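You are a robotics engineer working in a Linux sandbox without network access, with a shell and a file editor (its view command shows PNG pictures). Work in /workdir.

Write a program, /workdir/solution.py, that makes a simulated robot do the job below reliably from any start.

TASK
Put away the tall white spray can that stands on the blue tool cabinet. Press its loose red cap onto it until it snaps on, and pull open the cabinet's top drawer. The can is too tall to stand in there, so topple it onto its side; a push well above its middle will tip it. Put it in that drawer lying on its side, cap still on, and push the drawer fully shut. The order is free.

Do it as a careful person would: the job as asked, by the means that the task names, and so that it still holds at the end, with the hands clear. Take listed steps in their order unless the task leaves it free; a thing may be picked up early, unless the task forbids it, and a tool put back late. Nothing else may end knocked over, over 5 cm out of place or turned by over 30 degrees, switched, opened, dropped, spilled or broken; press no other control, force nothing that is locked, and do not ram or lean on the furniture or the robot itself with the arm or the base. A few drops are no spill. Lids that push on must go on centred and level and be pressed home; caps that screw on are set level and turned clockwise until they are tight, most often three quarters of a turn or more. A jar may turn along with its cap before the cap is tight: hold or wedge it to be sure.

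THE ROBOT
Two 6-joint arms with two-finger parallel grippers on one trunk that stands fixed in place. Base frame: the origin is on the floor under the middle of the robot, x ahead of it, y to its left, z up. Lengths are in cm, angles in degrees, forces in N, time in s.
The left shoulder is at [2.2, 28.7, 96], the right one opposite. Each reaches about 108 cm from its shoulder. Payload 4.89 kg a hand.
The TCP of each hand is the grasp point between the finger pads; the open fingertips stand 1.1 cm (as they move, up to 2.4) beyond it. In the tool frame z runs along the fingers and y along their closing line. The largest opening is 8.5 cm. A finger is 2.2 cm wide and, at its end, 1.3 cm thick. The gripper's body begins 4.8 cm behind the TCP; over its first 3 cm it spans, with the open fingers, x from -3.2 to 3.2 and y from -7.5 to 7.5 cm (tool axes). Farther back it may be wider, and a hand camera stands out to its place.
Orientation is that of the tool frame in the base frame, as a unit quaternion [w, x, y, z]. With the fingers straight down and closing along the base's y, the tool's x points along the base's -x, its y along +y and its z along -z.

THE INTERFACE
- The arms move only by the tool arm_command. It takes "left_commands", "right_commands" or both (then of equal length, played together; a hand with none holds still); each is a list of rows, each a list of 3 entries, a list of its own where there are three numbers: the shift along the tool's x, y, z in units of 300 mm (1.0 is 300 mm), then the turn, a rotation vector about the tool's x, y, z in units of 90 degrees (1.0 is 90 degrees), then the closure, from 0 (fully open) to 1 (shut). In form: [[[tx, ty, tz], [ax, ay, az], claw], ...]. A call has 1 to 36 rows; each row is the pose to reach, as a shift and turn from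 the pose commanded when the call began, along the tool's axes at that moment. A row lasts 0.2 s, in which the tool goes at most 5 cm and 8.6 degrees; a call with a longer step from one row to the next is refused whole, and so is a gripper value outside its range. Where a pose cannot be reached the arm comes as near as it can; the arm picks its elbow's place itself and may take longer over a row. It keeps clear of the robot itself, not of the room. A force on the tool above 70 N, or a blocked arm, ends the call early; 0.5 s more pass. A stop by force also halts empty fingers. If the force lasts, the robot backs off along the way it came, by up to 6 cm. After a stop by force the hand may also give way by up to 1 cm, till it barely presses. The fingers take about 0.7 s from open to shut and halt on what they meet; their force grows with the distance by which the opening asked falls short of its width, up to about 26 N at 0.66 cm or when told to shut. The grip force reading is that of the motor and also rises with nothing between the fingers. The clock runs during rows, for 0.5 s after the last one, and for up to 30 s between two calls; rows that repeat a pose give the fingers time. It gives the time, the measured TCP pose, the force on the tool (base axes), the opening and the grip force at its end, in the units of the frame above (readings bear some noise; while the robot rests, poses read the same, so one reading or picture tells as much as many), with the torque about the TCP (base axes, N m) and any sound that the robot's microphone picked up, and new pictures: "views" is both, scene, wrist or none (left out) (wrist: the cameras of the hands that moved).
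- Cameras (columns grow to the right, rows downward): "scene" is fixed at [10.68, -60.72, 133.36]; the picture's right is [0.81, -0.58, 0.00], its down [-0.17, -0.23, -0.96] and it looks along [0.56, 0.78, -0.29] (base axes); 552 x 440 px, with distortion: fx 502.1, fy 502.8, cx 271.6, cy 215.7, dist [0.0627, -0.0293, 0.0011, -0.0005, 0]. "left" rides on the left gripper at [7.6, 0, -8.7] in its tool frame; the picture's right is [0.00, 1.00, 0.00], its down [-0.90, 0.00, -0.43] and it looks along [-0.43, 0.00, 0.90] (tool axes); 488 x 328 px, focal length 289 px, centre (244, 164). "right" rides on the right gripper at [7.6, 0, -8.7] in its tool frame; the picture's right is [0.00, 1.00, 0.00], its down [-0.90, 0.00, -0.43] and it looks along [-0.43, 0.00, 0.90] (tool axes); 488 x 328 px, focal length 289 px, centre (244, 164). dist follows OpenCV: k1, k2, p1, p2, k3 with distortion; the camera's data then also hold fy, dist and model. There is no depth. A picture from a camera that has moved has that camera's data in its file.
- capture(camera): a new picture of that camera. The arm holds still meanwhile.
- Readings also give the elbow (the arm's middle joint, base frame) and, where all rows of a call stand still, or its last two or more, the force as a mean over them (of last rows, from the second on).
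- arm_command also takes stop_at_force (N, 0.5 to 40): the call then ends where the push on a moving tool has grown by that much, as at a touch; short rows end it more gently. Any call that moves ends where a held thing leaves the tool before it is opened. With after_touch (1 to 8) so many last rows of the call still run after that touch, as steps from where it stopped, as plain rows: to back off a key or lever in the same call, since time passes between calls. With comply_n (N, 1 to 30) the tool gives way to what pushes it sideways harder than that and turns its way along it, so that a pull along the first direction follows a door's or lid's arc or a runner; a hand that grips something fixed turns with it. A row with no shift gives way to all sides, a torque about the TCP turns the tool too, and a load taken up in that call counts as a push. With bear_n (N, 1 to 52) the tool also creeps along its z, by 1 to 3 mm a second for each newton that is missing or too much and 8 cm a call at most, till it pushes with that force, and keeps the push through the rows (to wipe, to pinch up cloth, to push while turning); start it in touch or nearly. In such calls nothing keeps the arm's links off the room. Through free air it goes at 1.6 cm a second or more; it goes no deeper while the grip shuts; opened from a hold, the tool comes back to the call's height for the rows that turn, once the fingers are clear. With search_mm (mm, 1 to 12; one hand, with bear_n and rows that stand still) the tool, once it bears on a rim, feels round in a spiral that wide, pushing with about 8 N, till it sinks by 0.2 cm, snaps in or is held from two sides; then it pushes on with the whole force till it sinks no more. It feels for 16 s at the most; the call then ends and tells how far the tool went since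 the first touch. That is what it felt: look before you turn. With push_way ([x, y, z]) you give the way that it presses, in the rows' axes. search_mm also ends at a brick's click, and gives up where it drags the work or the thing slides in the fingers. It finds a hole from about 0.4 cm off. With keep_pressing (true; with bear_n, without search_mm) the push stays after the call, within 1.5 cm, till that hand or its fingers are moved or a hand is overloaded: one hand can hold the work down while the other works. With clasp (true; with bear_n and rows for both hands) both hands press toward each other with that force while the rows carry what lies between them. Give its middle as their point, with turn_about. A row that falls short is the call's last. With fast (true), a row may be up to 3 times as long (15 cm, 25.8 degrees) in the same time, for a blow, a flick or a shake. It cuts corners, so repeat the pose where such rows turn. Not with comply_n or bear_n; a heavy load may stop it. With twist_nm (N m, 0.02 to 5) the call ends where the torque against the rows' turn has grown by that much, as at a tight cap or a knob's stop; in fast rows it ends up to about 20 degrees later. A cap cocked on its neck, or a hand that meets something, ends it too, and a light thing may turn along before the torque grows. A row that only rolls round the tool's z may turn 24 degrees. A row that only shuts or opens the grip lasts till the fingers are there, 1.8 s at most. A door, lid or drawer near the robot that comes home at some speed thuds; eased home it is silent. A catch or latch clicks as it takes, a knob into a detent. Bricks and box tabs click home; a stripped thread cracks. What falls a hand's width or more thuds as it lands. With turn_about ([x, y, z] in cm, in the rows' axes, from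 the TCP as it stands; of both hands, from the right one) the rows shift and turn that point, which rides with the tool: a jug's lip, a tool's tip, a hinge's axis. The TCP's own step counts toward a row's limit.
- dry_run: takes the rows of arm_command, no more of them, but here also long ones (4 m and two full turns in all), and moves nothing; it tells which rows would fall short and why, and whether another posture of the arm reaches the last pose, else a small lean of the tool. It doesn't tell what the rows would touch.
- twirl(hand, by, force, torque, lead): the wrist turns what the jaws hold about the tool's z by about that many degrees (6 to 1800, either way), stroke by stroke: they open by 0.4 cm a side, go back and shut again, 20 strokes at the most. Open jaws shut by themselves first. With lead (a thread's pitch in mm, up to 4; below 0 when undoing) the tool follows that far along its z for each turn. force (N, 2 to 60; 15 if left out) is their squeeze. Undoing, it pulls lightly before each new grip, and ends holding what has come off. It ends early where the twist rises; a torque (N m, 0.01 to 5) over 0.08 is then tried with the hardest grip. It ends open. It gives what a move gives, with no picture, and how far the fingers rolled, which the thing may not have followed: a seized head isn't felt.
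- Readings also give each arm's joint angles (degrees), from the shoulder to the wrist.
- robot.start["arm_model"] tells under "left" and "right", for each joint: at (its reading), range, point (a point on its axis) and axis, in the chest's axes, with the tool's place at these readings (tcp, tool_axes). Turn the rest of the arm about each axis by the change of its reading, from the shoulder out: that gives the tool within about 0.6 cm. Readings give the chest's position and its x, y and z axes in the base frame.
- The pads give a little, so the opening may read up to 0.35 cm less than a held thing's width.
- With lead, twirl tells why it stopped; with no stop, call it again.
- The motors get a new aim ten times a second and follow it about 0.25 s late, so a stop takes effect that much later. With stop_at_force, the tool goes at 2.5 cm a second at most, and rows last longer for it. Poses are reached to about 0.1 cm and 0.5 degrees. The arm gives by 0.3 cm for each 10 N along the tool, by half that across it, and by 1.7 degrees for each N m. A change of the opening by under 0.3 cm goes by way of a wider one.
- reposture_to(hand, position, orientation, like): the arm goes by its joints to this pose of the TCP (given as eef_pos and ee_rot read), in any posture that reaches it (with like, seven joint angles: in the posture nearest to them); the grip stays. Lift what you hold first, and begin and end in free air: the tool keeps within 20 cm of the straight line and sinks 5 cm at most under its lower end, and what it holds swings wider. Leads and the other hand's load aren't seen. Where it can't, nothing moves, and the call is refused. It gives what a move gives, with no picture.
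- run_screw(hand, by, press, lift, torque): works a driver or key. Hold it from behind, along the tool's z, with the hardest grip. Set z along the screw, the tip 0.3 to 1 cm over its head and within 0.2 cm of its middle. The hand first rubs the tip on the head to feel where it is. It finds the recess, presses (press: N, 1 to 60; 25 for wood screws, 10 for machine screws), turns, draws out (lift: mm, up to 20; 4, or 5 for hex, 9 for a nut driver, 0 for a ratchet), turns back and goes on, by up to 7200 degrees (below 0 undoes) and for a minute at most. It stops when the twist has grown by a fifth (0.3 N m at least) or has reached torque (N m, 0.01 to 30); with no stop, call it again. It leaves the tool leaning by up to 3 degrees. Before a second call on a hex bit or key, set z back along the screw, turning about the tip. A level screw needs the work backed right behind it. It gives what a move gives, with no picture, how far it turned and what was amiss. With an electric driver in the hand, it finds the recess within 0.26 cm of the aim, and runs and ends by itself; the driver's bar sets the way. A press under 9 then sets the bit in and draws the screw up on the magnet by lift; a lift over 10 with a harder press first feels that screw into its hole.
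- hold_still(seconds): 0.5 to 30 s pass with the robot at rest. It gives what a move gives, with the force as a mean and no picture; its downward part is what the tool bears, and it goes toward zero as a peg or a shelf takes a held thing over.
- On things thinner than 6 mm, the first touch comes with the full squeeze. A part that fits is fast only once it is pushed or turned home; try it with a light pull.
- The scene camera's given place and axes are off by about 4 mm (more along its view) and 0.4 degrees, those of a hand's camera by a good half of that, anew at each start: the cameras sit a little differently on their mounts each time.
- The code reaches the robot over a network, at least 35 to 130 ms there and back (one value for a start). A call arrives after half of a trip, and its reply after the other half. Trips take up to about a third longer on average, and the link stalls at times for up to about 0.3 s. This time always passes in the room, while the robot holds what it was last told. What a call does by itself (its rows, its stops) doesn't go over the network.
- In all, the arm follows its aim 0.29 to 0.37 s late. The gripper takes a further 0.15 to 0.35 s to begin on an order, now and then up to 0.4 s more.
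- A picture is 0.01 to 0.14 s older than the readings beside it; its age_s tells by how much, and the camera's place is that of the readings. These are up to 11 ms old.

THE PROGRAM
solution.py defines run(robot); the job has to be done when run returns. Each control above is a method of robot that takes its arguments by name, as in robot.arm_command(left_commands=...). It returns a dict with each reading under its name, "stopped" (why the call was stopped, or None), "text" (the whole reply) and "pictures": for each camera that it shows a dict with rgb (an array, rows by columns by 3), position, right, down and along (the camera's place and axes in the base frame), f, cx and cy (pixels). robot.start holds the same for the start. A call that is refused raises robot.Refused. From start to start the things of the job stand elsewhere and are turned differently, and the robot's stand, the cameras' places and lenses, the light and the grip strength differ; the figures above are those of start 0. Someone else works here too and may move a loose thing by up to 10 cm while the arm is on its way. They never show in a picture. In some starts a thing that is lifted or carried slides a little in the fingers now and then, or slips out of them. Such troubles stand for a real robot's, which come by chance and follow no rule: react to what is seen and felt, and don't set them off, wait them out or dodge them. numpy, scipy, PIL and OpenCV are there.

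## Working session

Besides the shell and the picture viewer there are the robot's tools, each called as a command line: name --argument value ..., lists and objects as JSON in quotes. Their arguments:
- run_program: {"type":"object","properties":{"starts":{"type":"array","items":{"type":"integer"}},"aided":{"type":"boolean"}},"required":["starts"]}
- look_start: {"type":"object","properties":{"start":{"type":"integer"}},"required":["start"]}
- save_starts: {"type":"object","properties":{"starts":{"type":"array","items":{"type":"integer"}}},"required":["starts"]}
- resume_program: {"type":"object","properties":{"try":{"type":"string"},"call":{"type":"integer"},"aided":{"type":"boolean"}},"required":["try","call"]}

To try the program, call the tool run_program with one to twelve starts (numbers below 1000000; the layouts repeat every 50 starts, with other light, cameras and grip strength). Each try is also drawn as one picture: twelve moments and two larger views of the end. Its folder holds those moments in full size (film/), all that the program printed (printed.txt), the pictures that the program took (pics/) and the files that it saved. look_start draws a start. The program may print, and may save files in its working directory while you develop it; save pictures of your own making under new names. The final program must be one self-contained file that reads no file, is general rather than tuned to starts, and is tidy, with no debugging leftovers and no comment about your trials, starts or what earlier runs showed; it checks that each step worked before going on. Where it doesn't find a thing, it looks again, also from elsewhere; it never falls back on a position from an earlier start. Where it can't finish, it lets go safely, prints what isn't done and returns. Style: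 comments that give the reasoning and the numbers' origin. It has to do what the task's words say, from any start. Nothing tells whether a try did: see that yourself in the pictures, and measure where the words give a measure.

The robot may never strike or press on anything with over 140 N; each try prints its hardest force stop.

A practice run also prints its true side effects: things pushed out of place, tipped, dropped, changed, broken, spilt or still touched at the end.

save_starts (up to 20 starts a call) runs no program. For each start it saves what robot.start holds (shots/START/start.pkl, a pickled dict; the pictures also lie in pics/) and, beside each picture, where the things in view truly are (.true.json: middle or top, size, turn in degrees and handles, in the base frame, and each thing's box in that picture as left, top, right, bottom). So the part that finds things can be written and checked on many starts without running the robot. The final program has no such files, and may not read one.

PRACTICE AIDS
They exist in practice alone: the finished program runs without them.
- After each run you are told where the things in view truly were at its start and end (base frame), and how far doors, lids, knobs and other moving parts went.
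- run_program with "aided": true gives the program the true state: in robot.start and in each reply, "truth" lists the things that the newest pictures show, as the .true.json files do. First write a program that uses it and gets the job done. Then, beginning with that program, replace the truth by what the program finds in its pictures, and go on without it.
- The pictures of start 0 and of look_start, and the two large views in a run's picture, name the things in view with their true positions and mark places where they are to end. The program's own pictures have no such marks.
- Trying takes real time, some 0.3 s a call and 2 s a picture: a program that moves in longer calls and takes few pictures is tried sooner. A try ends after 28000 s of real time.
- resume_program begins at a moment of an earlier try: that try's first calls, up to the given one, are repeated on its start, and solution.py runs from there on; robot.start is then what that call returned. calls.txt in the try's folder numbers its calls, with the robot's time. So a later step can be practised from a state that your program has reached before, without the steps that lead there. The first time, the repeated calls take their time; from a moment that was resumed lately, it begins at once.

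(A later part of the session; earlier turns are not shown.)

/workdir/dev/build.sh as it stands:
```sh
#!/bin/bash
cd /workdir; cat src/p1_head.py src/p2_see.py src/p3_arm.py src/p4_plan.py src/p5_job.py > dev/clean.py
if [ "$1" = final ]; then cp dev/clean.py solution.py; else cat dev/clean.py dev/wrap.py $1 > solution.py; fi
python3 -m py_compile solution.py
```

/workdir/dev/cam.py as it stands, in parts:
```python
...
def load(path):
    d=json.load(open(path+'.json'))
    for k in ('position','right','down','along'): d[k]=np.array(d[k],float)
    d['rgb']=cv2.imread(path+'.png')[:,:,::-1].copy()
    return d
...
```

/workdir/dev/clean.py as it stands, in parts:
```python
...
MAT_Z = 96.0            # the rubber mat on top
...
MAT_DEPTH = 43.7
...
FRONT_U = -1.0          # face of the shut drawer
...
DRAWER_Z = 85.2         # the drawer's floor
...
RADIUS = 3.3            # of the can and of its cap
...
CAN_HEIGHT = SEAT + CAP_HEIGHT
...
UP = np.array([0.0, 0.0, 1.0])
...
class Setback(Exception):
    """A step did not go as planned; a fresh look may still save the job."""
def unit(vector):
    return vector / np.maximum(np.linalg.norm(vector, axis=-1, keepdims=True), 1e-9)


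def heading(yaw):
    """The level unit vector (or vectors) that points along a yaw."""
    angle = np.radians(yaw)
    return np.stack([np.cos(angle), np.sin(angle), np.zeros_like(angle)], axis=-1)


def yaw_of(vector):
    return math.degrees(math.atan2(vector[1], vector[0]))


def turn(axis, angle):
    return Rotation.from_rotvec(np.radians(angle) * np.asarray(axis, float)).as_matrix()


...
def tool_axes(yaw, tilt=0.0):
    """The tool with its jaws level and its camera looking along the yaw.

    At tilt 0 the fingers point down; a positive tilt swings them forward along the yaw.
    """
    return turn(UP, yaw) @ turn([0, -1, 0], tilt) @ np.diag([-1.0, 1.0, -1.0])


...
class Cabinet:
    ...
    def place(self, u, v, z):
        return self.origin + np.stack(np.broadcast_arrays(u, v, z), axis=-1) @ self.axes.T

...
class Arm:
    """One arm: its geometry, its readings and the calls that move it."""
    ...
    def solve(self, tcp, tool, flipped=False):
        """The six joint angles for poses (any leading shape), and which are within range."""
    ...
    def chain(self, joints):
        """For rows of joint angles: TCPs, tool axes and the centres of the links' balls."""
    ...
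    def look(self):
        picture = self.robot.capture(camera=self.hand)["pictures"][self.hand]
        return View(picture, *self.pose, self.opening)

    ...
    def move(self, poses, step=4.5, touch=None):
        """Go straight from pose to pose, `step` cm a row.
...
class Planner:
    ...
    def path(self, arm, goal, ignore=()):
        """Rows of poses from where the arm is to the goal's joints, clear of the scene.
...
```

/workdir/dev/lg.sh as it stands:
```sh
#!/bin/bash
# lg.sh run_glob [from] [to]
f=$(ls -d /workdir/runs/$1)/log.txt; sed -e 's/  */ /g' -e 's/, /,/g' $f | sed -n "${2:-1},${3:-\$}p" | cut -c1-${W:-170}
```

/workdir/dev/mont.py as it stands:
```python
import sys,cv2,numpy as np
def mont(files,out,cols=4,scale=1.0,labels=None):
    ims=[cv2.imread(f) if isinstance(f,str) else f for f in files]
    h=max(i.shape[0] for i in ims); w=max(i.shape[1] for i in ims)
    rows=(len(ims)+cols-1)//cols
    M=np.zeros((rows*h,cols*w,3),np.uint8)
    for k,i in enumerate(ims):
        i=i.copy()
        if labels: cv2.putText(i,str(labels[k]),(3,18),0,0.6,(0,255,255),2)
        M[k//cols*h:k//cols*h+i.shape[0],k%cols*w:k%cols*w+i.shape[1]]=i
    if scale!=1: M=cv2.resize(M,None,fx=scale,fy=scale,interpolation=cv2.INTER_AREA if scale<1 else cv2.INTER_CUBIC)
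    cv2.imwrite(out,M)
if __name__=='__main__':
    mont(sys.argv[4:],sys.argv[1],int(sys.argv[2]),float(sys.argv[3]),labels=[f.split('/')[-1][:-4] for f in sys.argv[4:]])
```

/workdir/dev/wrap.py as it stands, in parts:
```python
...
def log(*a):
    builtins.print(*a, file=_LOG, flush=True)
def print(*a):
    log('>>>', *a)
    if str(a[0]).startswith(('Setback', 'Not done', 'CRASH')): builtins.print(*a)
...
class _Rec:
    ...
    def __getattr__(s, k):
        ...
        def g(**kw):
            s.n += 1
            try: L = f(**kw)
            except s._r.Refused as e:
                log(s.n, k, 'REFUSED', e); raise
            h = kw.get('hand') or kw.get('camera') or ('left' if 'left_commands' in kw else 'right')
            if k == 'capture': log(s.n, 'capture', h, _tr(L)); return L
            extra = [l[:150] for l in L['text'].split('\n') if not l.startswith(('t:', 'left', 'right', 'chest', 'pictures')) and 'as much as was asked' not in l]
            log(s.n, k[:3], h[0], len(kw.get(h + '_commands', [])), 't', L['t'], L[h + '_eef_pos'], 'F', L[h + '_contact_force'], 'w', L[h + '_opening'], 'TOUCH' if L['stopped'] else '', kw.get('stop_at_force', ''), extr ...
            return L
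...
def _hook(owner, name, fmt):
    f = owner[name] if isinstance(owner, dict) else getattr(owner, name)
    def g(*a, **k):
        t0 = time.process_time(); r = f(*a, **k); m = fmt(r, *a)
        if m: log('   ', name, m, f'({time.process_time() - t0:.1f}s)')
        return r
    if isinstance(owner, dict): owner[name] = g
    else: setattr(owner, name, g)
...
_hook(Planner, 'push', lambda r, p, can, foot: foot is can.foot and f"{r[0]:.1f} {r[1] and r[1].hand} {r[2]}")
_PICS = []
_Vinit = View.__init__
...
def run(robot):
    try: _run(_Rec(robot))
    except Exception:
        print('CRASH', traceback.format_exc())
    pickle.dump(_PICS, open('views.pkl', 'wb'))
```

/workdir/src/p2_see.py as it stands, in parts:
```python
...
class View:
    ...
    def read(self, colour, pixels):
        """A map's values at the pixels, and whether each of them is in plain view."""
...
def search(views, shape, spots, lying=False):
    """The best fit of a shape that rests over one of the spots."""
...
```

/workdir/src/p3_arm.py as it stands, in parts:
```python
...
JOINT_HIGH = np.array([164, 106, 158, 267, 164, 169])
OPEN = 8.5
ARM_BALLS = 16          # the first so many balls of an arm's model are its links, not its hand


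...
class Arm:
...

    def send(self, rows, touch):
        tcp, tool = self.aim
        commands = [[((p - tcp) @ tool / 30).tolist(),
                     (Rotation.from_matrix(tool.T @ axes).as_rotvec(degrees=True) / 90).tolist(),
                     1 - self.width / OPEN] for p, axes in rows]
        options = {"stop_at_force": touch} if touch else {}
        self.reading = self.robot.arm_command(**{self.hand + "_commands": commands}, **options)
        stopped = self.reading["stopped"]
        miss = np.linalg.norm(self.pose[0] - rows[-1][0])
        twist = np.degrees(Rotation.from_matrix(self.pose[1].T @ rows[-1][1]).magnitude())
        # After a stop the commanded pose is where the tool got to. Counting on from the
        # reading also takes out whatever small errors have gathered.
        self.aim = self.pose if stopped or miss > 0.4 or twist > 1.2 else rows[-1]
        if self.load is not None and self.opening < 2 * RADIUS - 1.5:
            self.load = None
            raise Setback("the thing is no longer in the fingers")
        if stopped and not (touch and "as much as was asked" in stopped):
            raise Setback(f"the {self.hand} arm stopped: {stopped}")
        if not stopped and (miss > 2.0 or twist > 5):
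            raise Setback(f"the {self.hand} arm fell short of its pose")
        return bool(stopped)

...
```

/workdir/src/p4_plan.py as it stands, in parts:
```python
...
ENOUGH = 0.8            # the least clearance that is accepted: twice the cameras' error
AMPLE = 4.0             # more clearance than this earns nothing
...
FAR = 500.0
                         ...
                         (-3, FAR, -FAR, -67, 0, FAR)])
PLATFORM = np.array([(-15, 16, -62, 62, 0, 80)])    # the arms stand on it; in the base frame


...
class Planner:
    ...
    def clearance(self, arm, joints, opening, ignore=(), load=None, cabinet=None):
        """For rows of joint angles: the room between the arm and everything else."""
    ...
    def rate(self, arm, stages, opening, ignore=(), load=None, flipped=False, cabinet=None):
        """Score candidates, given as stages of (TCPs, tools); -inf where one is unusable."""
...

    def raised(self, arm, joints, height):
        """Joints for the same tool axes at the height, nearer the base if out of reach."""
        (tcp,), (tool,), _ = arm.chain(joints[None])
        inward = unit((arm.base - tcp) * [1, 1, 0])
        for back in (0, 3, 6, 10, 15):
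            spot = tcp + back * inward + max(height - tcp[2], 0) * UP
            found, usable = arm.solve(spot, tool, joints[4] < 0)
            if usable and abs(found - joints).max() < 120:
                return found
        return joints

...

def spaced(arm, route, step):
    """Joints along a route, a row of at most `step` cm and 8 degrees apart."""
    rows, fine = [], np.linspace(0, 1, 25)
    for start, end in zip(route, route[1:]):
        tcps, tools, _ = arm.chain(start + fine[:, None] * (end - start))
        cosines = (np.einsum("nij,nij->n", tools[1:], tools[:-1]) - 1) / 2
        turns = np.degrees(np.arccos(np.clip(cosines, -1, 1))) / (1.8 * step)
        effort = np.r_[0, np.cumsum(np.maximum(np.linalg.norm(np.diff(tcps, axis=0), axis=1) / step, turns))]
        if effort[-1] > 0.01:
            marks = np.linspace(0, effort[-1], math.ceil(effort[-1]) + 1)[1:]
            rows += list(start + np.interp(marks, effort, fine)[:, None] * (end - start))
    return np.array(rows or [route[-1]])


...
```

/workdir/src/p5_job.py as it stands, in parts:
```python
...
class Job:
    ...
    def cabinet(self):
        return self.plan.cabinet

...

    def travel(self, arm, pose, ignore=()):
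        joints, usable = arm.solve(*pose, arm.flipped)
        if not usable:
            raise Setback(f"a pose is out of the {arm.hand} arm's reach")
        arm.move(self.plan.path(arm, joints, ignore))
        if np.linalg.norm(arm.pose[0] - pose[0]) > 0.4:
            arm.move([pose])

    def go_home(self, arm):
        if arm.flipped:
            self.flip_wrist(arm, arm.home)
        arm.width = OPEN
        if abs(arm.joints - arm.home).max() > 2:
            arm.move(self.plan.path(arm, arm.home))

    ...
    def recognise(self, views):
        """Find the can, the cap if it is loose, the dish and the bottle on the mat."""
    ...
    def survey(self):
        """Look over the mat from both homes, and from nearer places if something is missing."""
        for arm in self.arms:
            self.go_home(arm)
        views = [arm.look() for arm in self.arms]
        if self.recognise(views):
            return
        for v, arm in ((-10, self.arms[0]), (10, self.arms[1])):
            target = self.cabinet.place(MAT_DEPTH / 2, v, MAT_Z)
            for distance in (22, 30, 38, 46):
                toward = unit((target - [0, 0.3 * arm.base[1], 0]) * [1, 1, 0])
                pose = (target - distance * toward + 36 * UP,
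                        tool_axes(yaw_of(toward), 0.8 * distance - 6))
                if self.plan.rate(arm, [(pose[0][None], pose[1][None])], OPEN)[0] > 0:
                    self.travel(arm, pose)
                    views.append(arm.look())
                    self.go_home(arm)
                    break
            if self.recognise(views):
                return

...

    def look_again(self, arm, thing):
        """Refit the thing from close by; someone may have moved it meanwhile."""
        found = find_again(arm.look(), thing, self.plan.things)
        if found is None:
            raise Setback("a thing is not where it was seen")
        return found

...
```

```bash
cd /workdir && dev/lg.sh 012_start21 44 76; echo; dev/lg.sh 012_start35 5 66
```

```text
34 capture right can[90.2,3.0,104.1]t0 dr25.81
35 capture left can[90.2,3.0,104.1]t0 dr25.81
 recognise True CAPPED[90.3,3.0,104.8]s0.75 DISH[101.9,-18.0,98.1]s0.71 BOTTLE[101.7,23.2,107.3]s0.85 (3.9s)
 push -inf None None (0.1s)
 carry 0.1 left pick [ 90.3 3. 111. ] z[ 0.37 -0.21 -0.91] place [ 80.5 10.8 111. ] z[ 0.37 -0.21 -0.91] (0.4s)
36 arm l 15 t 108.7 [87.04,4.89,119.05] F [0.5,0.1,0.2] w 8.53 can[90.2,3.0,104.1]t0 dr25.81 lid[90.2,3.0,111.3]t0
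37 capture left can[90.2,3.0,104.1]t0 dr25.81 lid[90.2,3.0,111.3]t0
 find_again CAPPED[90.3,3.0,104.8]s0.75 -> CAPPED[90.2,3.1,104.8]s0.86 (0.0s)
38 arm l 1 t 109.8 [86.98,4.95,119.16] F [0.1,0.4,0.0] w 8.53 can[90.2,3.0,104.1]t0 dr25.81 lid[90.2,3.0,111.3]t0
39 arm l 9 t 114.2 [90.23,3.16,110.98] F [0.4,-0.9,-0.3] w 8.53 6 can[90.2,3.0,104.1]t0 dr25.81 lid[90.2,3.0,111.3]t0
40 arm l 1 t 116.5 [90.22,3.15,111.01] F [1.4,0.4,2.1] w 6.49 can[90.3,3.1,104.1]t0 dr25.81 lid[90.3,3.1,111.3]t0
41 arm l 2 t 117.6 [90.25,3.13,113.47] F [0.5,-0.4,-2.7] w 6.49 can[90.3,3.1,106.5]t0 dr25.81 lid[90.3,3.1,113.7]t0
42 arm l 6 t 119.8 [82.17,9.63,114.45] F [1.0,-1.1,-0.7] w 0.01 TOUCH ['stopped in row 6 (left hand): the held thing left the tool; the commanded pose is now the measured
>>> Setback: the thing is no longer in the fingers
43 arm l 13 t 123.4 [37.95,29.89,136.94] F [0.9,0.1,-0.2] w 8.49 can[88.4,4.6,104.1]t0 dr25.81
44 capture right can[88.4,4.6,104.1]t0 dr25.81
45 capture left can[88.4,4.6,104.1]t0 dr25.81
 recognise True CAPPED[88.6,4.6,104.8]s0.78 DISH[101.8,-18.0,98.1]s0.73 BOTTLE[101.7,23.2,107.3]s0.86 (3.9s)
 push -inf None None (0.1s)
 carry 0.2 left pick [ 88.6 4.6 111. ] z[ 0.41 -0.11 -0.91] place [ 80.5 10.8 111. ] z[ 0.41 -0.11 -0.91] (0.4s)
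46 arm l 14 t 134.1 [84.93,5.49,119.31] F [-0.6,0.3,-0.6] w 8.49 can[88.4,4.6,104.1]t0 dr25.81 lid[88.4,4.6,111.3]t0
47 capture left can[88.4,4.6,104.1]t0 dr25.81 lid[88.4,4.6,111.3]t0
 find_again CAPPED[88.6,4.6,104.8]s0.78 -> CAPPED[88.5,4.7,104.8]s0.91 (0.0s)
48 arm l 1 t 135.2 [84.79,5.58,119.32] F [0.1,-0.2,-0.6] w 8.49 can[88.4,4.6,104.1]t0 dr25.81 lid[88.4,4.6,111.3]t0
49 arm l 9 t 139.6 [88.56,4.65,111.15] F [-0.6,-0.6,-0.2] w 8.49 6 can[88.4,4.6,104.1]t0 dr25.81 lid[88.4,4.6,111.3]t0
50 arm l 1 t 141.8 [88.53,4.62,111.2] F [0.0,-1.5,0.3] w 6.53 can[88.4,4.6,104.1]t0 dr25.81 lid[88.4,4.7,111.3]t0
51 arm l 2 t 143.0 [88.57,4.63,113.66] F [0.4,-0.3,-2.0] w 6.53 can[88.4,4.6,106.6]t0 dr25.81 lid[88.4,4.7,113.8]t0
52 arm l 6 t 145.2 [80.57,10.69,113.63] F [-1.3,0.3,-3.5] w 6.53 can[80.5,10.7,106.5]t1 dr25.81 lid[80.5,10.7,113.7]t1
53 arm l 12 t 147.6 [80.54,10.7,111.2] F [-0.1,-0.3,-1.6] w 6.53 TOUCH 4 can[80.4,10.7,104.1]t1 dr25.81 lid[80.4,10.7,111.3]t1
54 arm l 1 t 149.0 [80.5,10.77,111.22] F [0.1,0.2,0.4] w 8.55 can[80.4,10.6,104.1]t0 dr25.81 lid[80.4,10.6,111.3]t0
55 arm l 4 t 150.6 [76.79,11.72,119.37] F [-0.3,-0.6,0.1] w 8.55 can[80.4,10.6,104.1]t0 dr25.81 lid[80.4,10.6,111.3]t0
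>>> The can is moved to a place with more room.
56 arm l 12 t 154.0 [37.84,29.92,136.87] F [-0.9,0.1,0.2] w 8.55 can[80.4,10.6,104.1]t0 dr25.81

 find_cabinet Cabinet(origin=array([59.14258675,7.00210819,0. ]),yaw=0.05385253298168671,drawn=0.0) (2.4s)
 recognise True BARE[64.4,20.2,104.1]s0.80 CAP[64.8,-8.0,98.3]s0.92 DISH[75.2,-19.7,98.1]s0.73 BOTTLE[74.8,21.0,107.3]s0.82 (4.5s)
5 arm r 5 t 12.8 [38.18,-29.92,137.0] F [-0.2,0.3,-0.2] w 8.52 can[64.5,20.3,104.1]t0
6 arm l 4 t 14.4 [37.87,29.96,136.9] F [0.0,0.3,-0.4] w 8.52 can[64.5,20.3,104.1]t0
7 capture right can[64.5,20.3,104.1]t0
8 capture left can[64.5,20.3,104.1]t0
 recognise False BARE[64.4,20.2,104.1]s0.74 CAP[64.8,-8.0,98.3]s0.89 BOTTLE[74.8,21.2,107.3]s0.71 DISH[75.2,-19.7,98.1]s0.73 (4.4s)
9 arm r 8 t 21.9 [58.88,-5.56,132.1] F [0.3,0.7,0.4] w 8.52 can[64.5,20.3,104.1]t0 lid[65.0,-7.8,98.3]t0
10 capture right can[64.5,20.3,104.1]t0 lid[65.0,-7.8,98.3]t0
11 arm r 8 t 24.5 [37.85,-30.11,136.93] F [0.1,-0.1,-0.7] w 8.52 can[64.5,20.3,104.1]t0
 recognise True BARE[64.4,20.1,104.1]s0.75 CAP[64.9,-8.0,98.3]s0.92 DISH[75.1,-19.7,98.1]s0.53 BOTTLE[74.7,20.1,107.3]s0.68 (5.3s)
 carry None (0.4s)
 carry 0.4 left pick [ 64.4 20.1 108. ] z[ 0.25 -0.07 -0.97] place [ 69.1 4.8 108. ] z[ 0.25 -0.07 -0.97] (0.9s)
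12 arm l 8 t 33.7 [62.15,20.75,116.75] F [0.1,0.0,-0.6] w 8.52 can[64.5,20.3,104.1]t0 lid[65.0,-7.8,98.3]t0
13 capture left can[64.5,20.3,104.1]t0 lid[65.0,-7.8,98.3]t0
 find_again BARE[64.4,20.1,104.1]s0.75 -> BARE[64.5,20.2,104.1]s0.78 (0.0s)
14 arm l 1 t 34.7 [62.27,20.8,116.71] F [0.3,-0.6,-0.1] w 8.52 can[64.5,20.3,104.1]t0 lid[65.0,-7.8,98.3]t0
15 arm l 9 t 39.1 [64.47,20.13,107.98] F [-0.3,0.2,-0.4] w 8.52 6 can[64.5,20.3,104.1]t0 lid[65.0,-7.8,98.3]t0
16 arm l 1 t 41.4 [64.48,20.15,108.0] F [-0.5,0.0,0.2] w 6.53 can[64.5,20.2,104.1]t0 lid[65.0,-7.8,98.3]t0
17 arm l 2 t 42.5 [64.48,20.15,110.46] F [-0.5,0.3,-2.8] w 6.53 can[64.4,20.2,106.5]t0 lid[65.0,-7.8,98.3]t0
>>> Setback: no clear path for the left arm
18 arm l 1 t 43.8 [64.49,20.14,110.46] F [-0.6,-0.3,-2.0] w 6.53 can[64.5,20.2,106.5]t0 lid[65.0,-7.8,98.3]t0
19 arm l 12 t 46.2 [64.53,20.24,108.02] F [0.5,0.0,-1.0] w 6.53 TOUCH 4 can[64.5,20.3,104.1]t0 lid[65.0,-7.8,98.3]t0
20 arm l 1 t 47.8 [64.5,20.15,108.02] F [0.9,-1.0,-0.5] w 8.54 can[64.5,20.2,104.1]t0 lid[65.0,-7.8,98.3]t0
21 arm l 4 t 49.4 [62.14,20.81,116.72] F [-1.5,-0.6,0.8] w 8.54 can[64.5,20.2,104.1]t0 lid[65.0,-7.8,98.3]t0
22 arm l 8 t 52.0 [38.06,30.09,137.05] F [-1.0,-0.5,-0.6] w 8.54 can[64.5,20.2,104.1]t0
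23 capture right can[64.5,20.2,104.1]t0
24 capture left can[64.5,20.2,104.1]t0
 recognise False BARE[64.4,20.1,104.1]s0.73 CAP[64.8,-8.0,98.3]s0.88 BOTTLE[74.8,21.2,107.3]s0.72 DISH[75.1,-19.7,98.1]s0.53 (3.7s)
25 arm r 8 t 58.5 [59.22,-5.66,132.1] F [-0.2,-0.2,-0.2] w 8.52 can[64.5,20.2,104.1]t0 lid[65.0,-7.8,98.3]t0
26 capture right can[64.5,20.2,104.1]t0 lid[65.0,-7.8,98.3]t0
27 arm r 8 t 61.2 [37.84,-30.14,137.06] F [-0.7,0.1,-0.7] w 8.52 can[64.5,20.2,104.1]t0
 recognise True BARE[64.4,20.0,104.1]s0.74 CAP[64.9,-8.0,98.3]s0.91 DISH[75.2,-19.7,98.1]s0.53 BOTTLE[75.1,21.0,107.3]s0.72 (6.0s)
 carry 0.8 left pick [64.9 -8. 99. ] z[ 0.22 -0.13 -0.97] place [ 64.4 20. 112. ] z[ 0.22 -0.13 -0.97] (0.5s)
28 arm l 14 t 71.5 [62.96,-6.88,107.85] F [-0.3,-0.1,-0.5] w 8.54 can[64.5,20.2,104.1]t0 lid[65.0,-7.8,98.3]t0
29 capture left can[64.5,20.2,104.1]t0 lid[65.0,-7.8,98.3]t0
 find_again CAP[64.9,-8.0,98.3]s0.91 -> CAP[64.8,-7.9,98.3]s0.98 (0.0s)
30 arm l 1 t 72.6 [62.77,-6.68,107.8] F [-0.2,0.2,-0.2] w 8.54 can[64.5,20.2,104.1]t0 lid[65.0,-7.8,98.3]t0
31 arm l 9 t 77.0 [64.66,-7.91,99.03] F [-0.5,-0.1,-0.1] w 8.54 6 can[64.5,20.2,104.1]t0 lid[65.0,-7.8,98.3]t0
32 arm l 1 t 79.2 [64.65,-7.91,99.04] F [-0.3,-0.5,0.4] w 6.53 can[64.5,20.2,104.1]t0 lid[64.9,-8.0,98.3]t0
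33 arm l 2 t 80.4 [64.71,-7.91,101.49] F [-1.0,0.4,0.0] w 6.53 can[64.5,20.2,104.1]t0 lid[64.9,-8.0,100.7]t0
34 arm l 18 t 84.9 [64.32,19.9,116.7] F [0.2,1.0,-0.6] w 6.47 can[64.5,20.2,104.1]t0 lid[64.6,19.8,115.9]t0
35 capture left can[64.5,20.2,104.1]t0 lid[64.6,19.8,115.9]t0
 fit_held CAP[64.4,19.8,116.0]s0.00 -> CAP[64.6,19.7,115.7]ax[0.05,-0.03,1.0]s0.94 (0.0s)
 find_again BARE[64.4,20.0,104.1]s0.74 -> BARE[64.4,20.1,104.1]s0.87 (0.0s)
36 arm l 1 t 86.1 [64.2,20.11,116.49] F [-0.3,0.8,0.1] w 6.47 can[64.5,20.2,104.1]t0 lid[64.4,20.0,115.7]t0
37 arm l 20 t 91.0 [64.29,20.11,112.07] F [-1.0,0.5,-0.2] w 6.47 TOUCH 22 ['heard: snap'] can[64.5,20.0,104.1]t0 lid[64.5,20.0,111.3]t0
38 arm l 1 t 92.6 [64.29,20.09,111.98] F [0.8,-1.0,-0.5] w 8.46 can[64.5,20.0,104.1]t0 lid[64.5,20.0,111.3]t0
39 arm l 4 t 94.2 [62.36,21.29,120.75] F [0.6,0.3,0.5] w 8.46 can[64.5,20.0,104.1]t0 lid[64.5,20.0,111.3]t0
>>> The cap is snapped on.
40 arm l 8 t 96.8 [37.83,29.85,137.09] F [-0.7,-0.3,-0.1] w 8.46 can[64.5,20.0,104.1]t0 lid[64.5,20.0,111.3]t0
41 rep r 0 t 101.5 [37.97,-8.04,129.95] F [0.5,-0.1,0.4] w 8.52 can[64.5,20.0,104.1]t0 lid[64.5,20.0,111.3]t0
42 arm r 11 t 104.7 [49.55,6.88,91.69] F [0.3,-0.2,0.6] w 5.52 can[64.5,20.0,104.1]t0 lid[64.5,20.0,111.3]t0
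43 arm r 6 t 107.5 [54.8,7.01,91.62] F [0.4,-0.4,-0.4] w 5.52 8 can[64.5,20.0,104.1]t0 lid[64.5,20.0,111.3]t0
44 arm r 1 t 109.0 [54.8,7.0,91.62] F [0.1,-0.1,-0.1] w 2.36 can[64.5,20.0,104.1]t0 lid[64.5,20.0,111.3]t0
45 arm r 26 t 120.2 [29.01,7.0,91.63] F [2.6,3.3,0.0] w 2.36 30 can[64.5,20.0,104.1]t0 dr25.78 lid[64.5,20.0,111.3]t0
46 arm r 1 t 121.6 [28.85,6.98,91.61] F [0.1,0.2,0.1] w 5.51 can[64.5,20.0,104.1]t0 dr25.79 lid[64.5,20.0,111.3]t0
47 arm r 2 t 122.8 [26.09,6.97,91.62] F [0.1,-0.7,0.8] w 5.51 can[64.5,20.0,104.1]t0 dr25.79 lid[64.5,20.0,111.3]t0
48 arm r 9 t 124.5 [25.95,6.93,103.69] F [-0.3,-0.3,0.2] w 5.51 can[64.5,20.0,104.1]t0 dr25.79 lid[64.5,20.0,111.3]t0
>>> Setback: the right arm fell short of its pose
49 arm r 6 t 126.8 [30.04,-7.97,121.72] F [0.1,0.3,-0.2] w 5.51 can[64.5,20.0,104.1]t0 dr25.79 lid[64.5,20.0,111.3]t0
50 rep r 0 t 131.4 [38.01,-30.0,136.98] F [-0.1,0.3,1.0] w 5.51 can[64.5,20.0,104.1]t0 dr25.79 lid[64.5,20.0,111.3]t0
```

```bash
cd /workdir && tail -8 runs/012_start26/calls.txt | cut -c1-400; cat > dev/x1.py <<'EOF'

def rows_of(arm, rows):
    tcp, tool = arm.aim
    return [[((p - tcp) @ tool / 30).tolist(), (Rotation.from_matrix(tool.T @ axes).as_rotvec(degrees=True) / 90).tolist(), 0.35] for p, axes in rows]
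def run(robot):
    P = builtins.print
    arm = Arm(robot, 'right')
    P(robot.start['right_joint angles'], arm.joints, arm.pose)
    p, R = arm.pose
    for name, d in (('up', [0,0,2]), ('up-right', [0,-1.5,1.5]), ('right',[0,-2,0]), ('back',[-1,0,0])):
        r = robot.dry_run(right_commands=rows_of(arm, [(p + k*np.array(d), R) for k in range(1,12)]))
        P(name, {k:v for k,v in r.items() if k!='pictures'})
    r = robot.arm_command(right_commands=rows_of(arm, [(p + k*np.array([0,0,2.]), R) for k in range(1,8)]), views='scene')
    P(r['text'])
EOF
dev/build.sh dev/x1.py
```

```text
28 72.3 s arm_command
29 73.5 s arm_command
30 74.7 s arm_command
31 75.9 s arm_command
32 77.2 s arm_command
33 78.3 s arm_command
34 79.6 s arm_command
35 80.8 s arm_command
```

resume_program --try "runs/012_start26" --call 29

```text
start 26: the program ran to its end; ended at 76 s after 5 calls; force stops 0; side effects: none; picture: runs/013_start26/film.png
truly, at the start (base frame, cm): penetrating oil can middle [60.3, 10.6, 104.1], turned 162.0 degrees; top tool cabinet drawer middle [66.5, 2.0, 87.2], slid to 0.0 (shut 0.0, open 37.5); lid middle [70.4, 16.1, 117.5], turned -78.0 degrees; motor oil bottle middle [70.4, 16.1, 107.1], turned -78.0 degrees; lid middle [60.0, -12.9, 98.3], turned 90.0 degrees
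truly, at the end (base frame, cm): penetrating oil can middle [60.2, 10.5, 104.1], turned 162.0 degrees; top tool cabinet drawer middle [40.9, 2.0, 87.2], slid to 25.58 (shut 0.0, open 37.5); lid middle [60.2, 10.5, 111.3], turned 90.0 degrees; lid middle [70.4, 16.1, 117.5], turned -78.0 degrees
truly, parts that move: top tool cabinet drawer slides from 0 (shut) to 375 (open) mm: 0 at the start, 0 to 255.8 on the way, 255.8 at the end; second tool cabinet drawer slides from 0 (shut) to 375 (open) mm: 0 at the start, 0 to 0 on the way, 0 at the end; third tool cabinet drawer slides from 0 (shut) to 375 (open) mm: 0 at the start, 0 to 0 on the way, 0 at the end; fourth tool cabinet drawer slides from 0 (shut) to 375 (open) mm: 0 at the start, 0 to 0 on the way, 0 at the end
[82.9, 20.6, 0.0, 130.7, 61.5, -153.0, -90.3] [  82.95274117   20.56812933  130.69040494   61.36082506 -152.96327884
  -90.15750417] (array([19.59,  1.47, 91.45]), array([[-3.41845593e-01, -1.15876131e-03,  9.39755419e-01],
       [ 9.39755419e-01,  8.11533177e-04,  3.41846593e-01],
       [-1.15876131e-03,  9.99998999e-01,  8.11533177e-04]]))
up {'stopped': None, 'text': 'every row is in reach', 'every row is in reach': ''}
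up-right {'stopped': None, 'text': 'every row is in reach', 'every row is in reach': ''}
right {'stopped': None, 'text': "right hand would fall short: row 10, 11 (row 10: the arm would meet the robot's body; short by 2.3 cm and 0.0 degrees; no clear posture reaches the last pose from here; it does with the tool turned by [0.0, 0.0, -15.0] degrees about the base axes)", 'right hand would fall short': "row 10, 11 (row 10: the arm would meet the robot's body; short by 2.3 cm and 0.0 degrees; no clear posture reaches the last pose from here; it does with the tool turned by [0.0, 0.0, -15.0] degrees about the base axes)"}
back {'stopped': None, 'text': "right hand would fall short: row 1, 2, 3, 4, 5, 6, 7, 8, 9, 10, 11 (row 1: the arm would meet the robot's body; short by 0.5 cm and 0.0 degrees; no clear posture reaches the last pose from here; it does with the tool turned by [0.0, 0.0, 15.0] degrees about the base axes)", 'right hand would fall short': "row 1, 2, 3, 4, 5, 6, 7, 8, 9, 10, 11 (row 1: the arm would meet the robot's body; short by 0.5 cm and 0.0 degrees; no clear posture reaches the last pose from here; it does with the tool turned by [0.0, 0.0, 15.0] degrees about the base axes)"}
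t: 75.6
left_eef_pos: [38.17, 30.14, 136.92]
left_ee_rot: [0.185, 0.258, 0.947, -0.05]
left_contact_force: [0.2, -0.9, -0.2]
left_ft_torque: [-0.02, 0.04, -0.03]
left_opening: 8.53
left_finger_force: 0.1
left_joint angles: [-15.3, -27.8, 0.0, 81.8, 69.9, 74.4, -43.5]
left_elbow: [-13.06, 36.36, 133.67]
right_eef_pos: [19.86, 1.44, 105.38]
right_ee_rot: [0.406, 0.405, 0.579, 0.579]
right_contact_force: [0.6, 0.9, 0.0]
right_ft_torque: [-0.02, 0.0, -0.02]
right_opening: 5.53
right_finger_force: 0.0
right_joint angles: [82.5, 2.7, 0.0, 123.4, 36.2, -152.5, -90.2]
right_elbow: [5.7, -40.22, 138.43]
right joints allow a turn about the tool's z of: [260.0, -80.0]
chest position: [0.01, 0.01, 96.01]
chest axes: [[1.0, 0.0, 0.0], [0.0, 1.0, 0.0], [0.0, 0.0, 1.0]]
```

```bash
cd /workdir && cat > dev/x1.py <<'EOF'

def rows_of(arm, rows):
    tcp, tool = arm.aim
    return [[((p - tcp) @ tool / 30).tolist(), (Rotation.from_matrix(tool.T @ axes).as_rotvec(degrees=True) / 90).tolist(), 0.35] for p, axes in rows]
def run(robot):
    import re
    P = builtins.print
    arm = Arm(robot, 'right'); L = Arm(robot, 'left')
    p, R = arm.pose
    out = []
    for z in (92, 98, 105, 115, 125):
      for y in (-8, 2, 10):
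        for yaw in (0, 20, 35):
            T = tool_axes(yaw, 90) @ turn(UP, 90)
            if T[:,0] @ R[:,0] < 0: T = tool_axes(yaw, 90) @ turn(UP, -90)
            rows = [(np.array([30, 1.5, 92.]), R), (np.array([34, y, z]), T)] + [(np.array([x, y, z]), T) for x in np.arange(33., 3, -1)]
            r = robot.dry_run(right_commands=rows_of(arm, rows))
            m = re.search(r'\(row (\d+): ([^;]*);', r['text'])
            if m:
                k = int(m.group(1)) - 1
                j = arm.solve(*rows[k], True)[0]
                out.append((k, j, m.group(2)))
                P(z, y, yaw, k, rows[k][0][0], m.group(2)[-22:], np.round(j).astype(int).tolist())
    pickle.dump(out, open('probe.pkl', 'wb'))
    L.move([(np.array([52., 22, 130]), tool_axes(-20, -20))]); L.look()
    L.move([(np.array([48., 18, 125]), tool_axes(15, -45))]); L.look()
EOF
dev/build.sh dev/x1.py
```

```text
(no output)
```

resume_program --try "runs/012_start26" --call 29

```text
start 26: the program ran to its end; ended at 80 s after 49 calls; force stops 0; side effects: none; picture: runs/014_start26/film.png
truly, at the start (base frame, cm): penetrating oil can middle [60.3, 10.6, 104.1], turned 162.0 degrees; top tool cabinet drawer middle [66.5, 2.0, 87.2], slid to 0.0 (shut 0.0, open 37.5); lid middle [70.4, 16.1, 117.5], turned -78.0 degrees; motor oil bottle middle [70.4, 16.1, 107.1], turned -78.0 degrees; lid middle [60.0, -12.9, 98.3], turned 90.0 degrees
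truly, at the end (base frame, cm): penetrating oil can middle [60.2, 10.5, 104.1], turned 162.0 degrees; top tool cabinet drawer middle [40.9, 2.0, 87.2], slid to 25.58 (shut 0.0, open 37.5); lid middle [60.2, 10.5, 111.3], turned 90.0 degrees; lid middle [70.4, 16.1, 117.5], turned -78.0 degrees; motor oil bottle middle [70.4, 16.1, 107.1], turned -78.0 degrees
truly, parts that move: top tool cabinet drawer slides from 0 (shut) to 375 (open) mm: 0 at the start, 0 to 255.8 on the way, 255.8 at the end
the robot's body [98, 18, 133, 61, -153, -90]
92 10 0 9 26.0  meet the robot's body [80, 35, 103, 48, -170, -90]
92 10 20 11 24.0  meet the robot's body [78, 27, 118, 55, -148, -90]
92 10 35 16 19.0  meet the robot's body [80, 22, 127, 59, -135, -90]
98 -8 0 13 22.0  meet the robot's body [81, 9, 130, 50, -171, -90]
98 -8 20 25 10.0 (1 is at the shoulder) [101, 5, 135, 51, -171, -90]
98 -8 35 4 31.0  meet the robot's body [35, -14, 152, 48, -90, -90]
98 2 0 9 26.0  meet the robot's body [78, 20, 115, 45, -168, -90]
98 2 20 15 20.0  meet the robot's body [82, 12, 127, 49, -152, -90]
98 2 35 27 8.0  meet the robot's body [98, 9, 130, 50, -153, -90]
98 10 0 11 24.0 (1 is at the shoulder) [82, 29, 101, 40, -172, -90]
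98 10 20 11 24.0  meet the robot's body [78, 20, 116, 46, -148, -90]
98 10 35 16 19.0  meet the robot's body [80, 14, 124, 48, -135, -90]
105 -8 0 13 22.0 (1 is at the shoulder) [81, 1, 126, 37, -171, -90]
105 -8 20 25 10.0 (1 is at the shoulder) [101, -3, 130, 37, -171, -90]
105 2 0 9 26.0  meet the robot's body [78, 13, 111, 35, -168, -90]
105 2 20 15 20.0  meet the robot's body [82, 4, 123, 37, -152, -90]
105 2 35 27 8.0  meet the robot's body [98, 1, 126, 37, -153, -90]
105 10 0 10 25.0 (1 is at the shoulder) [81, 23, 97, 31, -171, -90]
105 10 20 11 24.0  meet the robot's body [78, 13, 112, 35, -148, -90]
105 10 35 16 19.0  meet the robot's body [80, 6, 120, 36, -135, -90]
115 -8 0 13 22.0 (1 is at the shoulder) [81, -6, 116, 20, -171, -90]
115 -8 20 25 10.0 (1 is at the shoulder) [101, -11, 120, 19, -171, -90]
115 2 0 9 26.0  meet the robot's body [78, 7, 103, 20, -168, -90]
115 2 20 16 19.0  meet the robot's body [84, -3, 113, 20, -154, -90]
115 2 35 27 8.0  meet the robot's body [98, -6, 116, 20, -153, -90]
115 10 0 10 25.0 (1 is at the shoulder) [81, 18, 89, 17, -171, -90]
115 10 20 11 24.0  meet the robot's body [78, 7, 103, 20, -148, -90]
115 10 35 16 19.0  meet the robot's body [80, -1, 111, 20, -135, -90]
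125 -8 0 13 22.0 (1 is at the shoulder) [81, -9, 104, 4, -171, -90]
125 -8 20 25 10.0 (1 is at the shoulder) [101, -14, 107, 3, -171, -90]
125 2 0 9 26.0  meet the robot's body [78, 4, 91, 5, -168, -90]
125 2 20 16 19.0  meet the robot's body [84, -6, 101, 5, -154, -90]
125 2 35 27 8.0  meet the robot's body [98, -9, 104, 4, -153, -90]
125 10 0 11 24.0 (1 is at the shoulder) [82, 16, 77, 3, -172, -90]
125 10 20 11 24.0  meet the robot's body [78, 4, 91, 5, -148, -90]
125 10 35 16 19.0  meet the robot's body [80, -4, 99, 5, -135, -90]
```

```bash
cd /workdir && ls runs/014_start26/pics | tail -5; python3 dev/mont.py dev/m1.png 2 1.3 $(ls runs/014_start26/pics/*left.png | tail -2) $(ls runs/014_start26/film/* | tail -2); python3 - <<'EOF'
import sys; sys.path.insert(0,'/workdir/dev')
from vt import *
np.set_printoptions(precision=1,suppress=True,linewidth=150)
class R: start=pickle.load(open('shots/26/start.pkl','rb'))
a=Arm(R,'right')
for k,j,why in pickle.load(open('runs/014_start26/probe.pkl','rb'))[:20]:
    if 'body' in why:
        t,T,c=a.chain(j[None]); print(np.round(j),c[0,[11,12,13,14]].ravel())
EOF
```

```text
088_left.json
088_left.png
090_left.json
090_left.png
[  79.   18.  133.   61. -169.  -90.] [ 12.  -10.5 102.    5.4  -9.2 102.   -1.2  -8.  104.   -3.2  -8.   92. ]
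[ 101.   15.  138.   63. -171.  -90.] [  0.4 -13.7 102.   -6.2 -15.  102.  -12.7 -16.3 104.  -14.6 -17.   92. ]
[ 33.   2. 156.  68. -88. -90.] [ 19.6 -33.1 102.   15.9 -27.5 102.   12.2 -21.9 104.   10.5 -23.   92. ]
[  78.   27.  117.   54. -168.  -90.] [ 14.9  -0.8 102.    8.4   0.6 102.    1.8   2.  104.   -0.2   2.   92. ]
[  82.   20.  130.   60. -152.  -90.] [ 10.6  -8.1 102.    3.9  -7.2 102.   -2.7  -6.3 104.   -4.6  -7.   92. ]
[  98.   18.  133.   61. -153.  -90.] [  1.5 -10.  102.   -5.2 -10.9 102.  -11.8 -11.9 104.  -13.5 -13.   92. ]
[  80.   35.  103.   48. -170.  -90.] [ 15.    7.6 102.    8.4   8.8 102.    1.8  10.  104.   -0.2  10.   92. ]
[  78.   27.  118.   55. -148.  -90.] [ 14.4  -1.  102.    7.8   0.4 102.    1.3   1.7 104.   -0.6   1.   92. ]
[  80.   22.  127.   59. -135.  -90.] [ 12.4  -6.2 102.    5.8  -5.1 102.   -0.8  -3.9 104.   -2.5  -5.   92. ]
[  81.    9.  130.   50. -171.  -90.] [ 11.  -10.1 108.    4.4  -9.  108.   -2.2  -8.  110.   -4.2  -8.   98. ]
[ 35. -14. 152.  48. -90. -90.] [ 18.9 -32.8 108.   15.1 -27.3 108.   11.2 -21.9 110.    9.5 -23.   98. ]
[  78.   20.  115.   45. -168.  -90.] [ 14.9  -0.8 108.    8.4   0.6 108.    1.8   2.  110.   -0.2   2.   98. ]
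[  82.   12.  127.   49. -152.  -90.] [ 10.6  -8.1 108.    3.9  -7.2 108.   -2.7  -6.3 110.   -4.6  -7.   98. ]
[  98.    9.  130.   50. -153.  -90.] [  1.5 -10.  108.   -5.2 -10.9 108.  -11.8 -11.9 110.  -13.5 -13.   98. ]
[  78.   20.  116.   46. -148.  -90.] [ 14.4  -1.  108.    7.8   0.4 108.    1.3   1.7 110.   -0.6   1.   98. ]
[  80.   14.  124.   48. -135.  -90.] [ 12.4  -6.2 108.    5.8  -5.1 108.   -0.8  -3.9 110.   -2.5  -5.   98. ]
```

View /workdir/dev/m1.png

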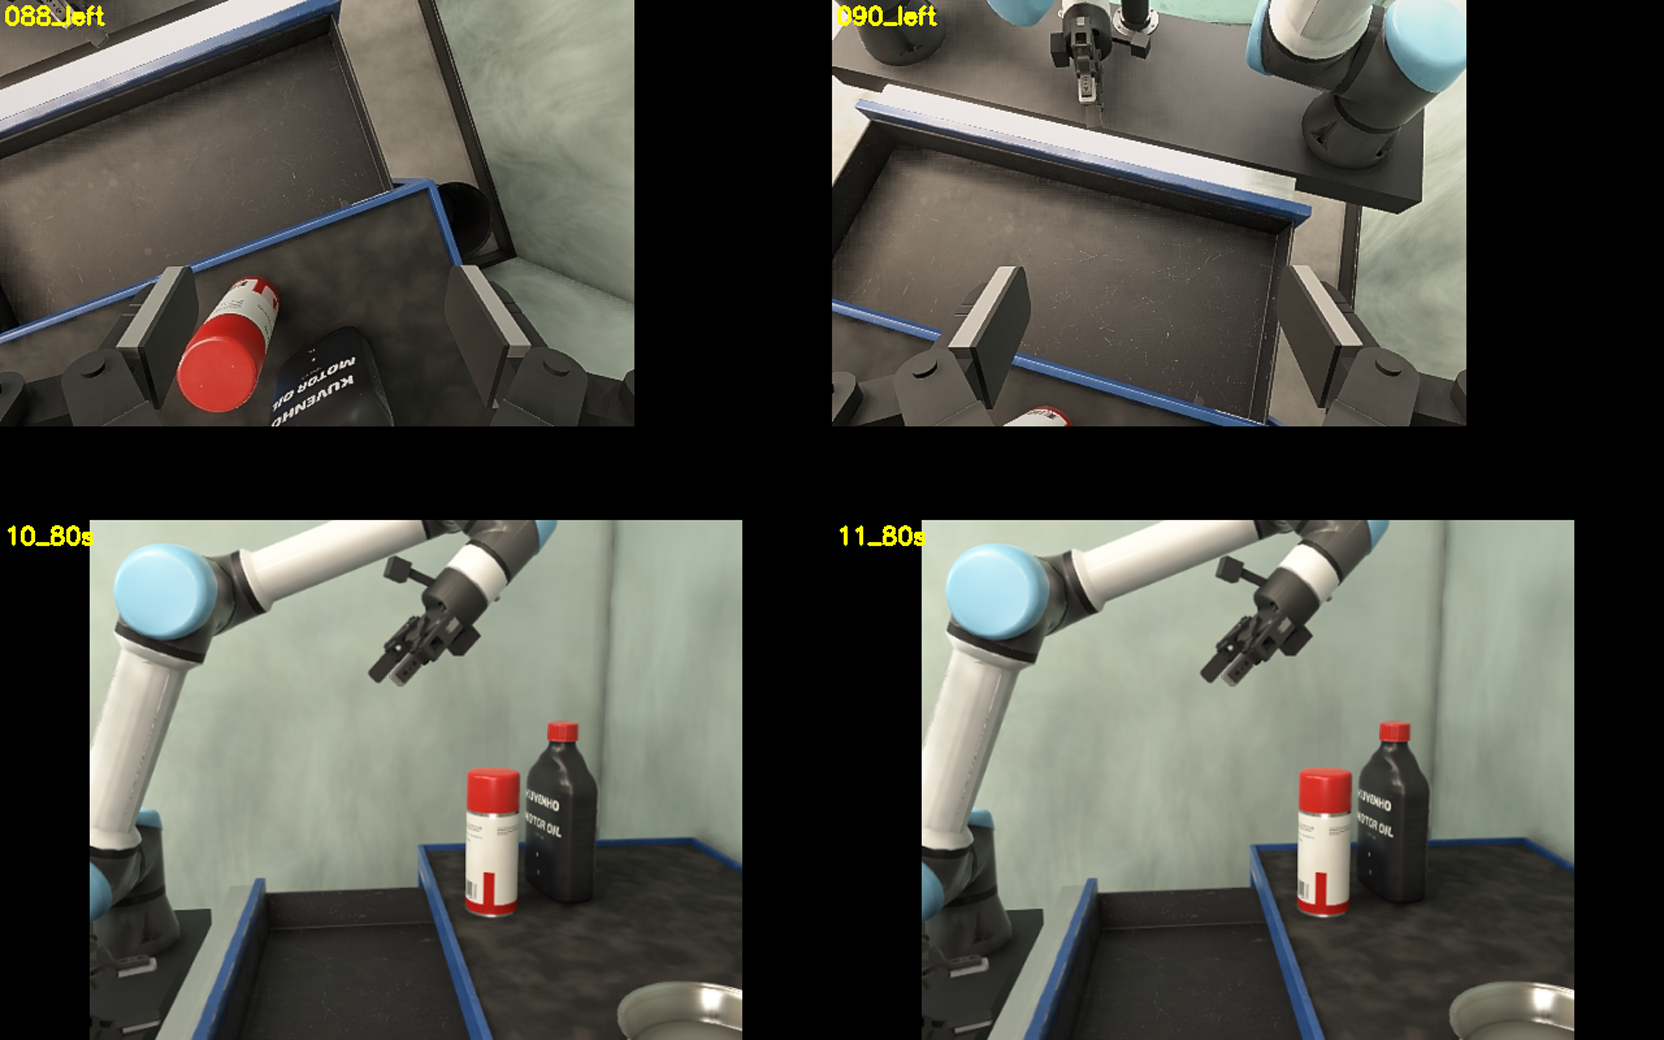

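```bash
cd /workdir && python3 - <<'EOF'
p='src/p3_arm.py'; s=open(p).read()
s=s.replace('''    def send(self, rows, touch):
        tcp, tool = self.aim
        commands = [[((p - tcp) @ tool / 30).tolist(),
                     (Rotation.from_matrix(tool.T @ axes).as_rotvec(degrees=True) / 90).tolist(),
                     1 - self.width / OPEN] for p, axes in rows]
        options = {"stop_at_force": touch} if touch else {}
        self.reading = self.robot.arm_command(**{self.hand + "_commands": commands}, **options)
''','''    def commands(self, rows):
        tcp, tool = self.aim
        return {self.hand + "_commands": [
            [((p - tcp) @ tool / 30).tolist(),
             (Rotation.from_matrix(tool.T @ axes).as_rotvec(degrees=True) / 90).tolist(),
             1 - self.width / OPEN] for p, axes in rows]}

    def can_follow(self, rows):
        """Ask the robot, which knows its own body better than the balls do."""
        sample = rows[::-1][::math.ceil(len(rows) / 36)][::-1]
        return "fall short" not in self.robot.dry_run(**self.commands(sample))["text"]

    def send(self, rows, touch):
        options = {"stop_at_force": touch} if touch else {}
        self.reading = self.robot.arm_command(**self.commands(rows), **options)
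''')
s=s.replace('''OPEN = 8.5
''','''OPEN = 8.5
CAMERA = np.array([7.6, 0.0, -8.7])     # in the tool frame; it looks 25 degrees past the fingers
''')
open(p,'w').write(s)

p='src/p4_plan.py'; s=open(p).read()
s=s.replace('''PLATFORM = np.array([(-15, 16, -62, 62, 0, 80)])    # the arms stand on it; in the base frame
''','''# The robot's trunk, in the base frame: the platform on which the arms stand, and its mast.
TRUNK = np.array([(-15, 16, -62, 62, 0, 80), (-14, -5, -3, 3, 0, FAR)])
''').replace('PLATFORM','TRUNK')
a=s.index('    def raised('); b=s.index('def spaced(')
s=s[:a]+'''    def viewpoint(self, arms, target, yaw):
        """An arm and a pose from which it looks steeply down on the target, about along the yaw."""
        choices = list(product(range(-60, 61, 20), (8, 18, 28, 38, 48), (46, 40, 34)))
        tools = np.array([tool_axes(yaw + about, slant - 20) for about, slant, _ in choices])
        eyes = np.array([target - distance * tool_axes(yaw + about, slant)[:, 2]
                         for about, slant, distance in choices])
        tcps = eyes - tools @ CAMERA
        costs = np.array([abs(about) / 40 + slant / 15 - distance / 10
                          for about, slant, distance in choices])
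        # The fingers stay above the can's height, wherever that may stand.
        costs[tcps[:, 2] < MAT_Z + CAN_HEIGHT + 4] = np.inf
        for arm in arms:
            scores = self.rate(arm, [(tcps, tools)], OPEN) - costs
            if scores.max() > -np.inf:
                return arm, (tcps[scores.argmax()], tools[scores.argmax()])
        return None, None

    def raised(self, arm, joints, height):
        """Joints for the same tool axes at the height, nearer the base if out of reach."""
        (tcp,), (tool,), _ = arm.chain(joints[None])
        inward = unit((arm.base - tcp) * [1, 1, 0])
        for back in (0, 3, 6, 10, 15):
            spot = tcp + back * inward + max(height - tcp[2], 0) * UP
            found, usable = arm.solve(spot, tool, joints[4] < 0)
            if usable and abs(found - joints).max() < 120:
                return found
        return joints

    def exits(self, arm, joints, opening):
        """The joints themselves and, in a tight place, those of a step to its roomiest side."""
        if self.clearance(arm, joints[None], opening, load=arm.load)[0] > AMPLE / 2:
            return [joints]
        (tcp,), (tool,), _ = arm.chain(joints[None])
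        ways = heading(np.arange(0.0, 360, 20))
        steps, usable = arm.solve(tcp + 5 * ways, np.tile(tool, (len(ways), 1, 1)), joints[4] < 0)
        room = sum(self.clearance(arm, joints + k * (steps - joints), opening, load=arm.load)
                   for k in (0.3, 0.6, 1))
        usable &= abs(steps - joints).max(axis=1) < 60
        return [joints, steps[np.where(usable, room, -np.inf).argmax()]] if usable.any() else [joints]

    def path(self, arm, goal):
        """Rows of poses from where the arm is to the goal's joints, clear of the scene.

        An empty hand keeps well away from everything, since things may have been moved. A
        load stays low, where a slip does the least harm.
        """
        start, loaded = arm.joints, arm.load is not None
        wanted, step, opening = (AMPLE, 3.0, 2 * RADIUS) if loaded else (2 * AMPLE, 4.4, arm.width)
        routes = []
        for out, into in product(self.exits(arm, start, opening), self.exits(arm, goal, opening)):
            middles = [[]]
            for height in MAT_Z + np.array([8, 12, 17, 22, 27, 32, 38]):
                up, down = self.raised(arm, out, height), self.raised(arm, into, height)
                middles += [[up, down], [up], [down]]
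                if arm.home is not None and not loaded and not arm.flipped:
                    middles.append([up, arm.home, down])
            routes += [[start, out, *middle, into, goal] for middle in middles]
        ends = self.clearance(arm, np.array([start, goal]), opening, load=arm.load)
        least, clear = min(ENOUGH, ends.min() - 0.3), {}
        for route in routes:
            joints = spaced(arm, route, step)
            room = self.clearance(arm, joints, opening, load=arm.load)
            if room.min() >= least:
                clear[round((np.maximum(wanted - room, 0) ** 2).sum() + 0.5 * len(joints), 3)] = joints
        for cost in sorted(clear)[:12]:
            rows = list(zip(*arm.chain(clear[cost])[:2]))
            if arm.can_follow(rows):
                return rows
        raise Setback(f"no clear path for the {arm.hand} arm")


'''+s[b:]
open(p,'w').write(s)

p='src/p5_job.py'; s=open(p).read()
s=s.replace('''    def travel(self, arm, pose, ignore=()):''','''    def travel(self, arm, pose):''').replace("self.plan.path(arm, joints, ignore)","self.plan.path(arm, joints)")
a=s.index('        for v, arm in ((-10, self.arms[0])'); b=s.index('    def look_again(')
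s=s[:a]+'''        for v, arm in ((-12, self.arms[0]), (12, self.arms[1])):
            target = self.cabinet.place(MAT_DEPTH / 2, v, MAT_Z)
            _, pose = self.plan.viewpoint([arm], target, yaw_of(target - arm.base))
            if pose is not None:
                self.travel(arm, pose)
                views.append(arm.look())
                self.go_home(arm)
                if self.recognise(views):
                    return

    def look_into_drawer(self, arm):
        """A view down on the drawer's middle, by this arm if it can."""
        target = self.cabinet.place(FRONT_U - self.cabinet.drawn / 2, 0, DRAWER_Z + RADIUS)
        viewer, pose = self.plan.viewpoint([arm, *self.arms], target, self.cabinet.yaw)
        if pose is None:
            raise Setback("there is no place from which to look into the drawer")
        if viewer is not arm:
            self.go_home(arm)
        viewer.width = OPEN
        self.travel(viewer, pose)
        return viewer.look()

'''+s[b:]
open(p,'w').write(s)
p='dev/wrap.py'; s=open(p).read()
s=s.replace("            if k == 'capture': log","            if k == 'dry_run':\n                if 'every row' not in L['text']: log(s.n, 'dry', L['text'][:150])\n                return L\n            if k == 'capture': log")
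s=s.replace("_PICS = []","_hook(Planner, 'viewpoint', lambda r, *a: 'None' if r[0] is None else '')\n_PICS = []")
s=s.replace("print('CRASH', traceback.format_exc())","log(traceback.format_exc()); print('CRASH', traceback.format_exc()[-200:])")
open(p,'w').write(s)
EOF
dev/build.sh
```

```text
(no output)
```

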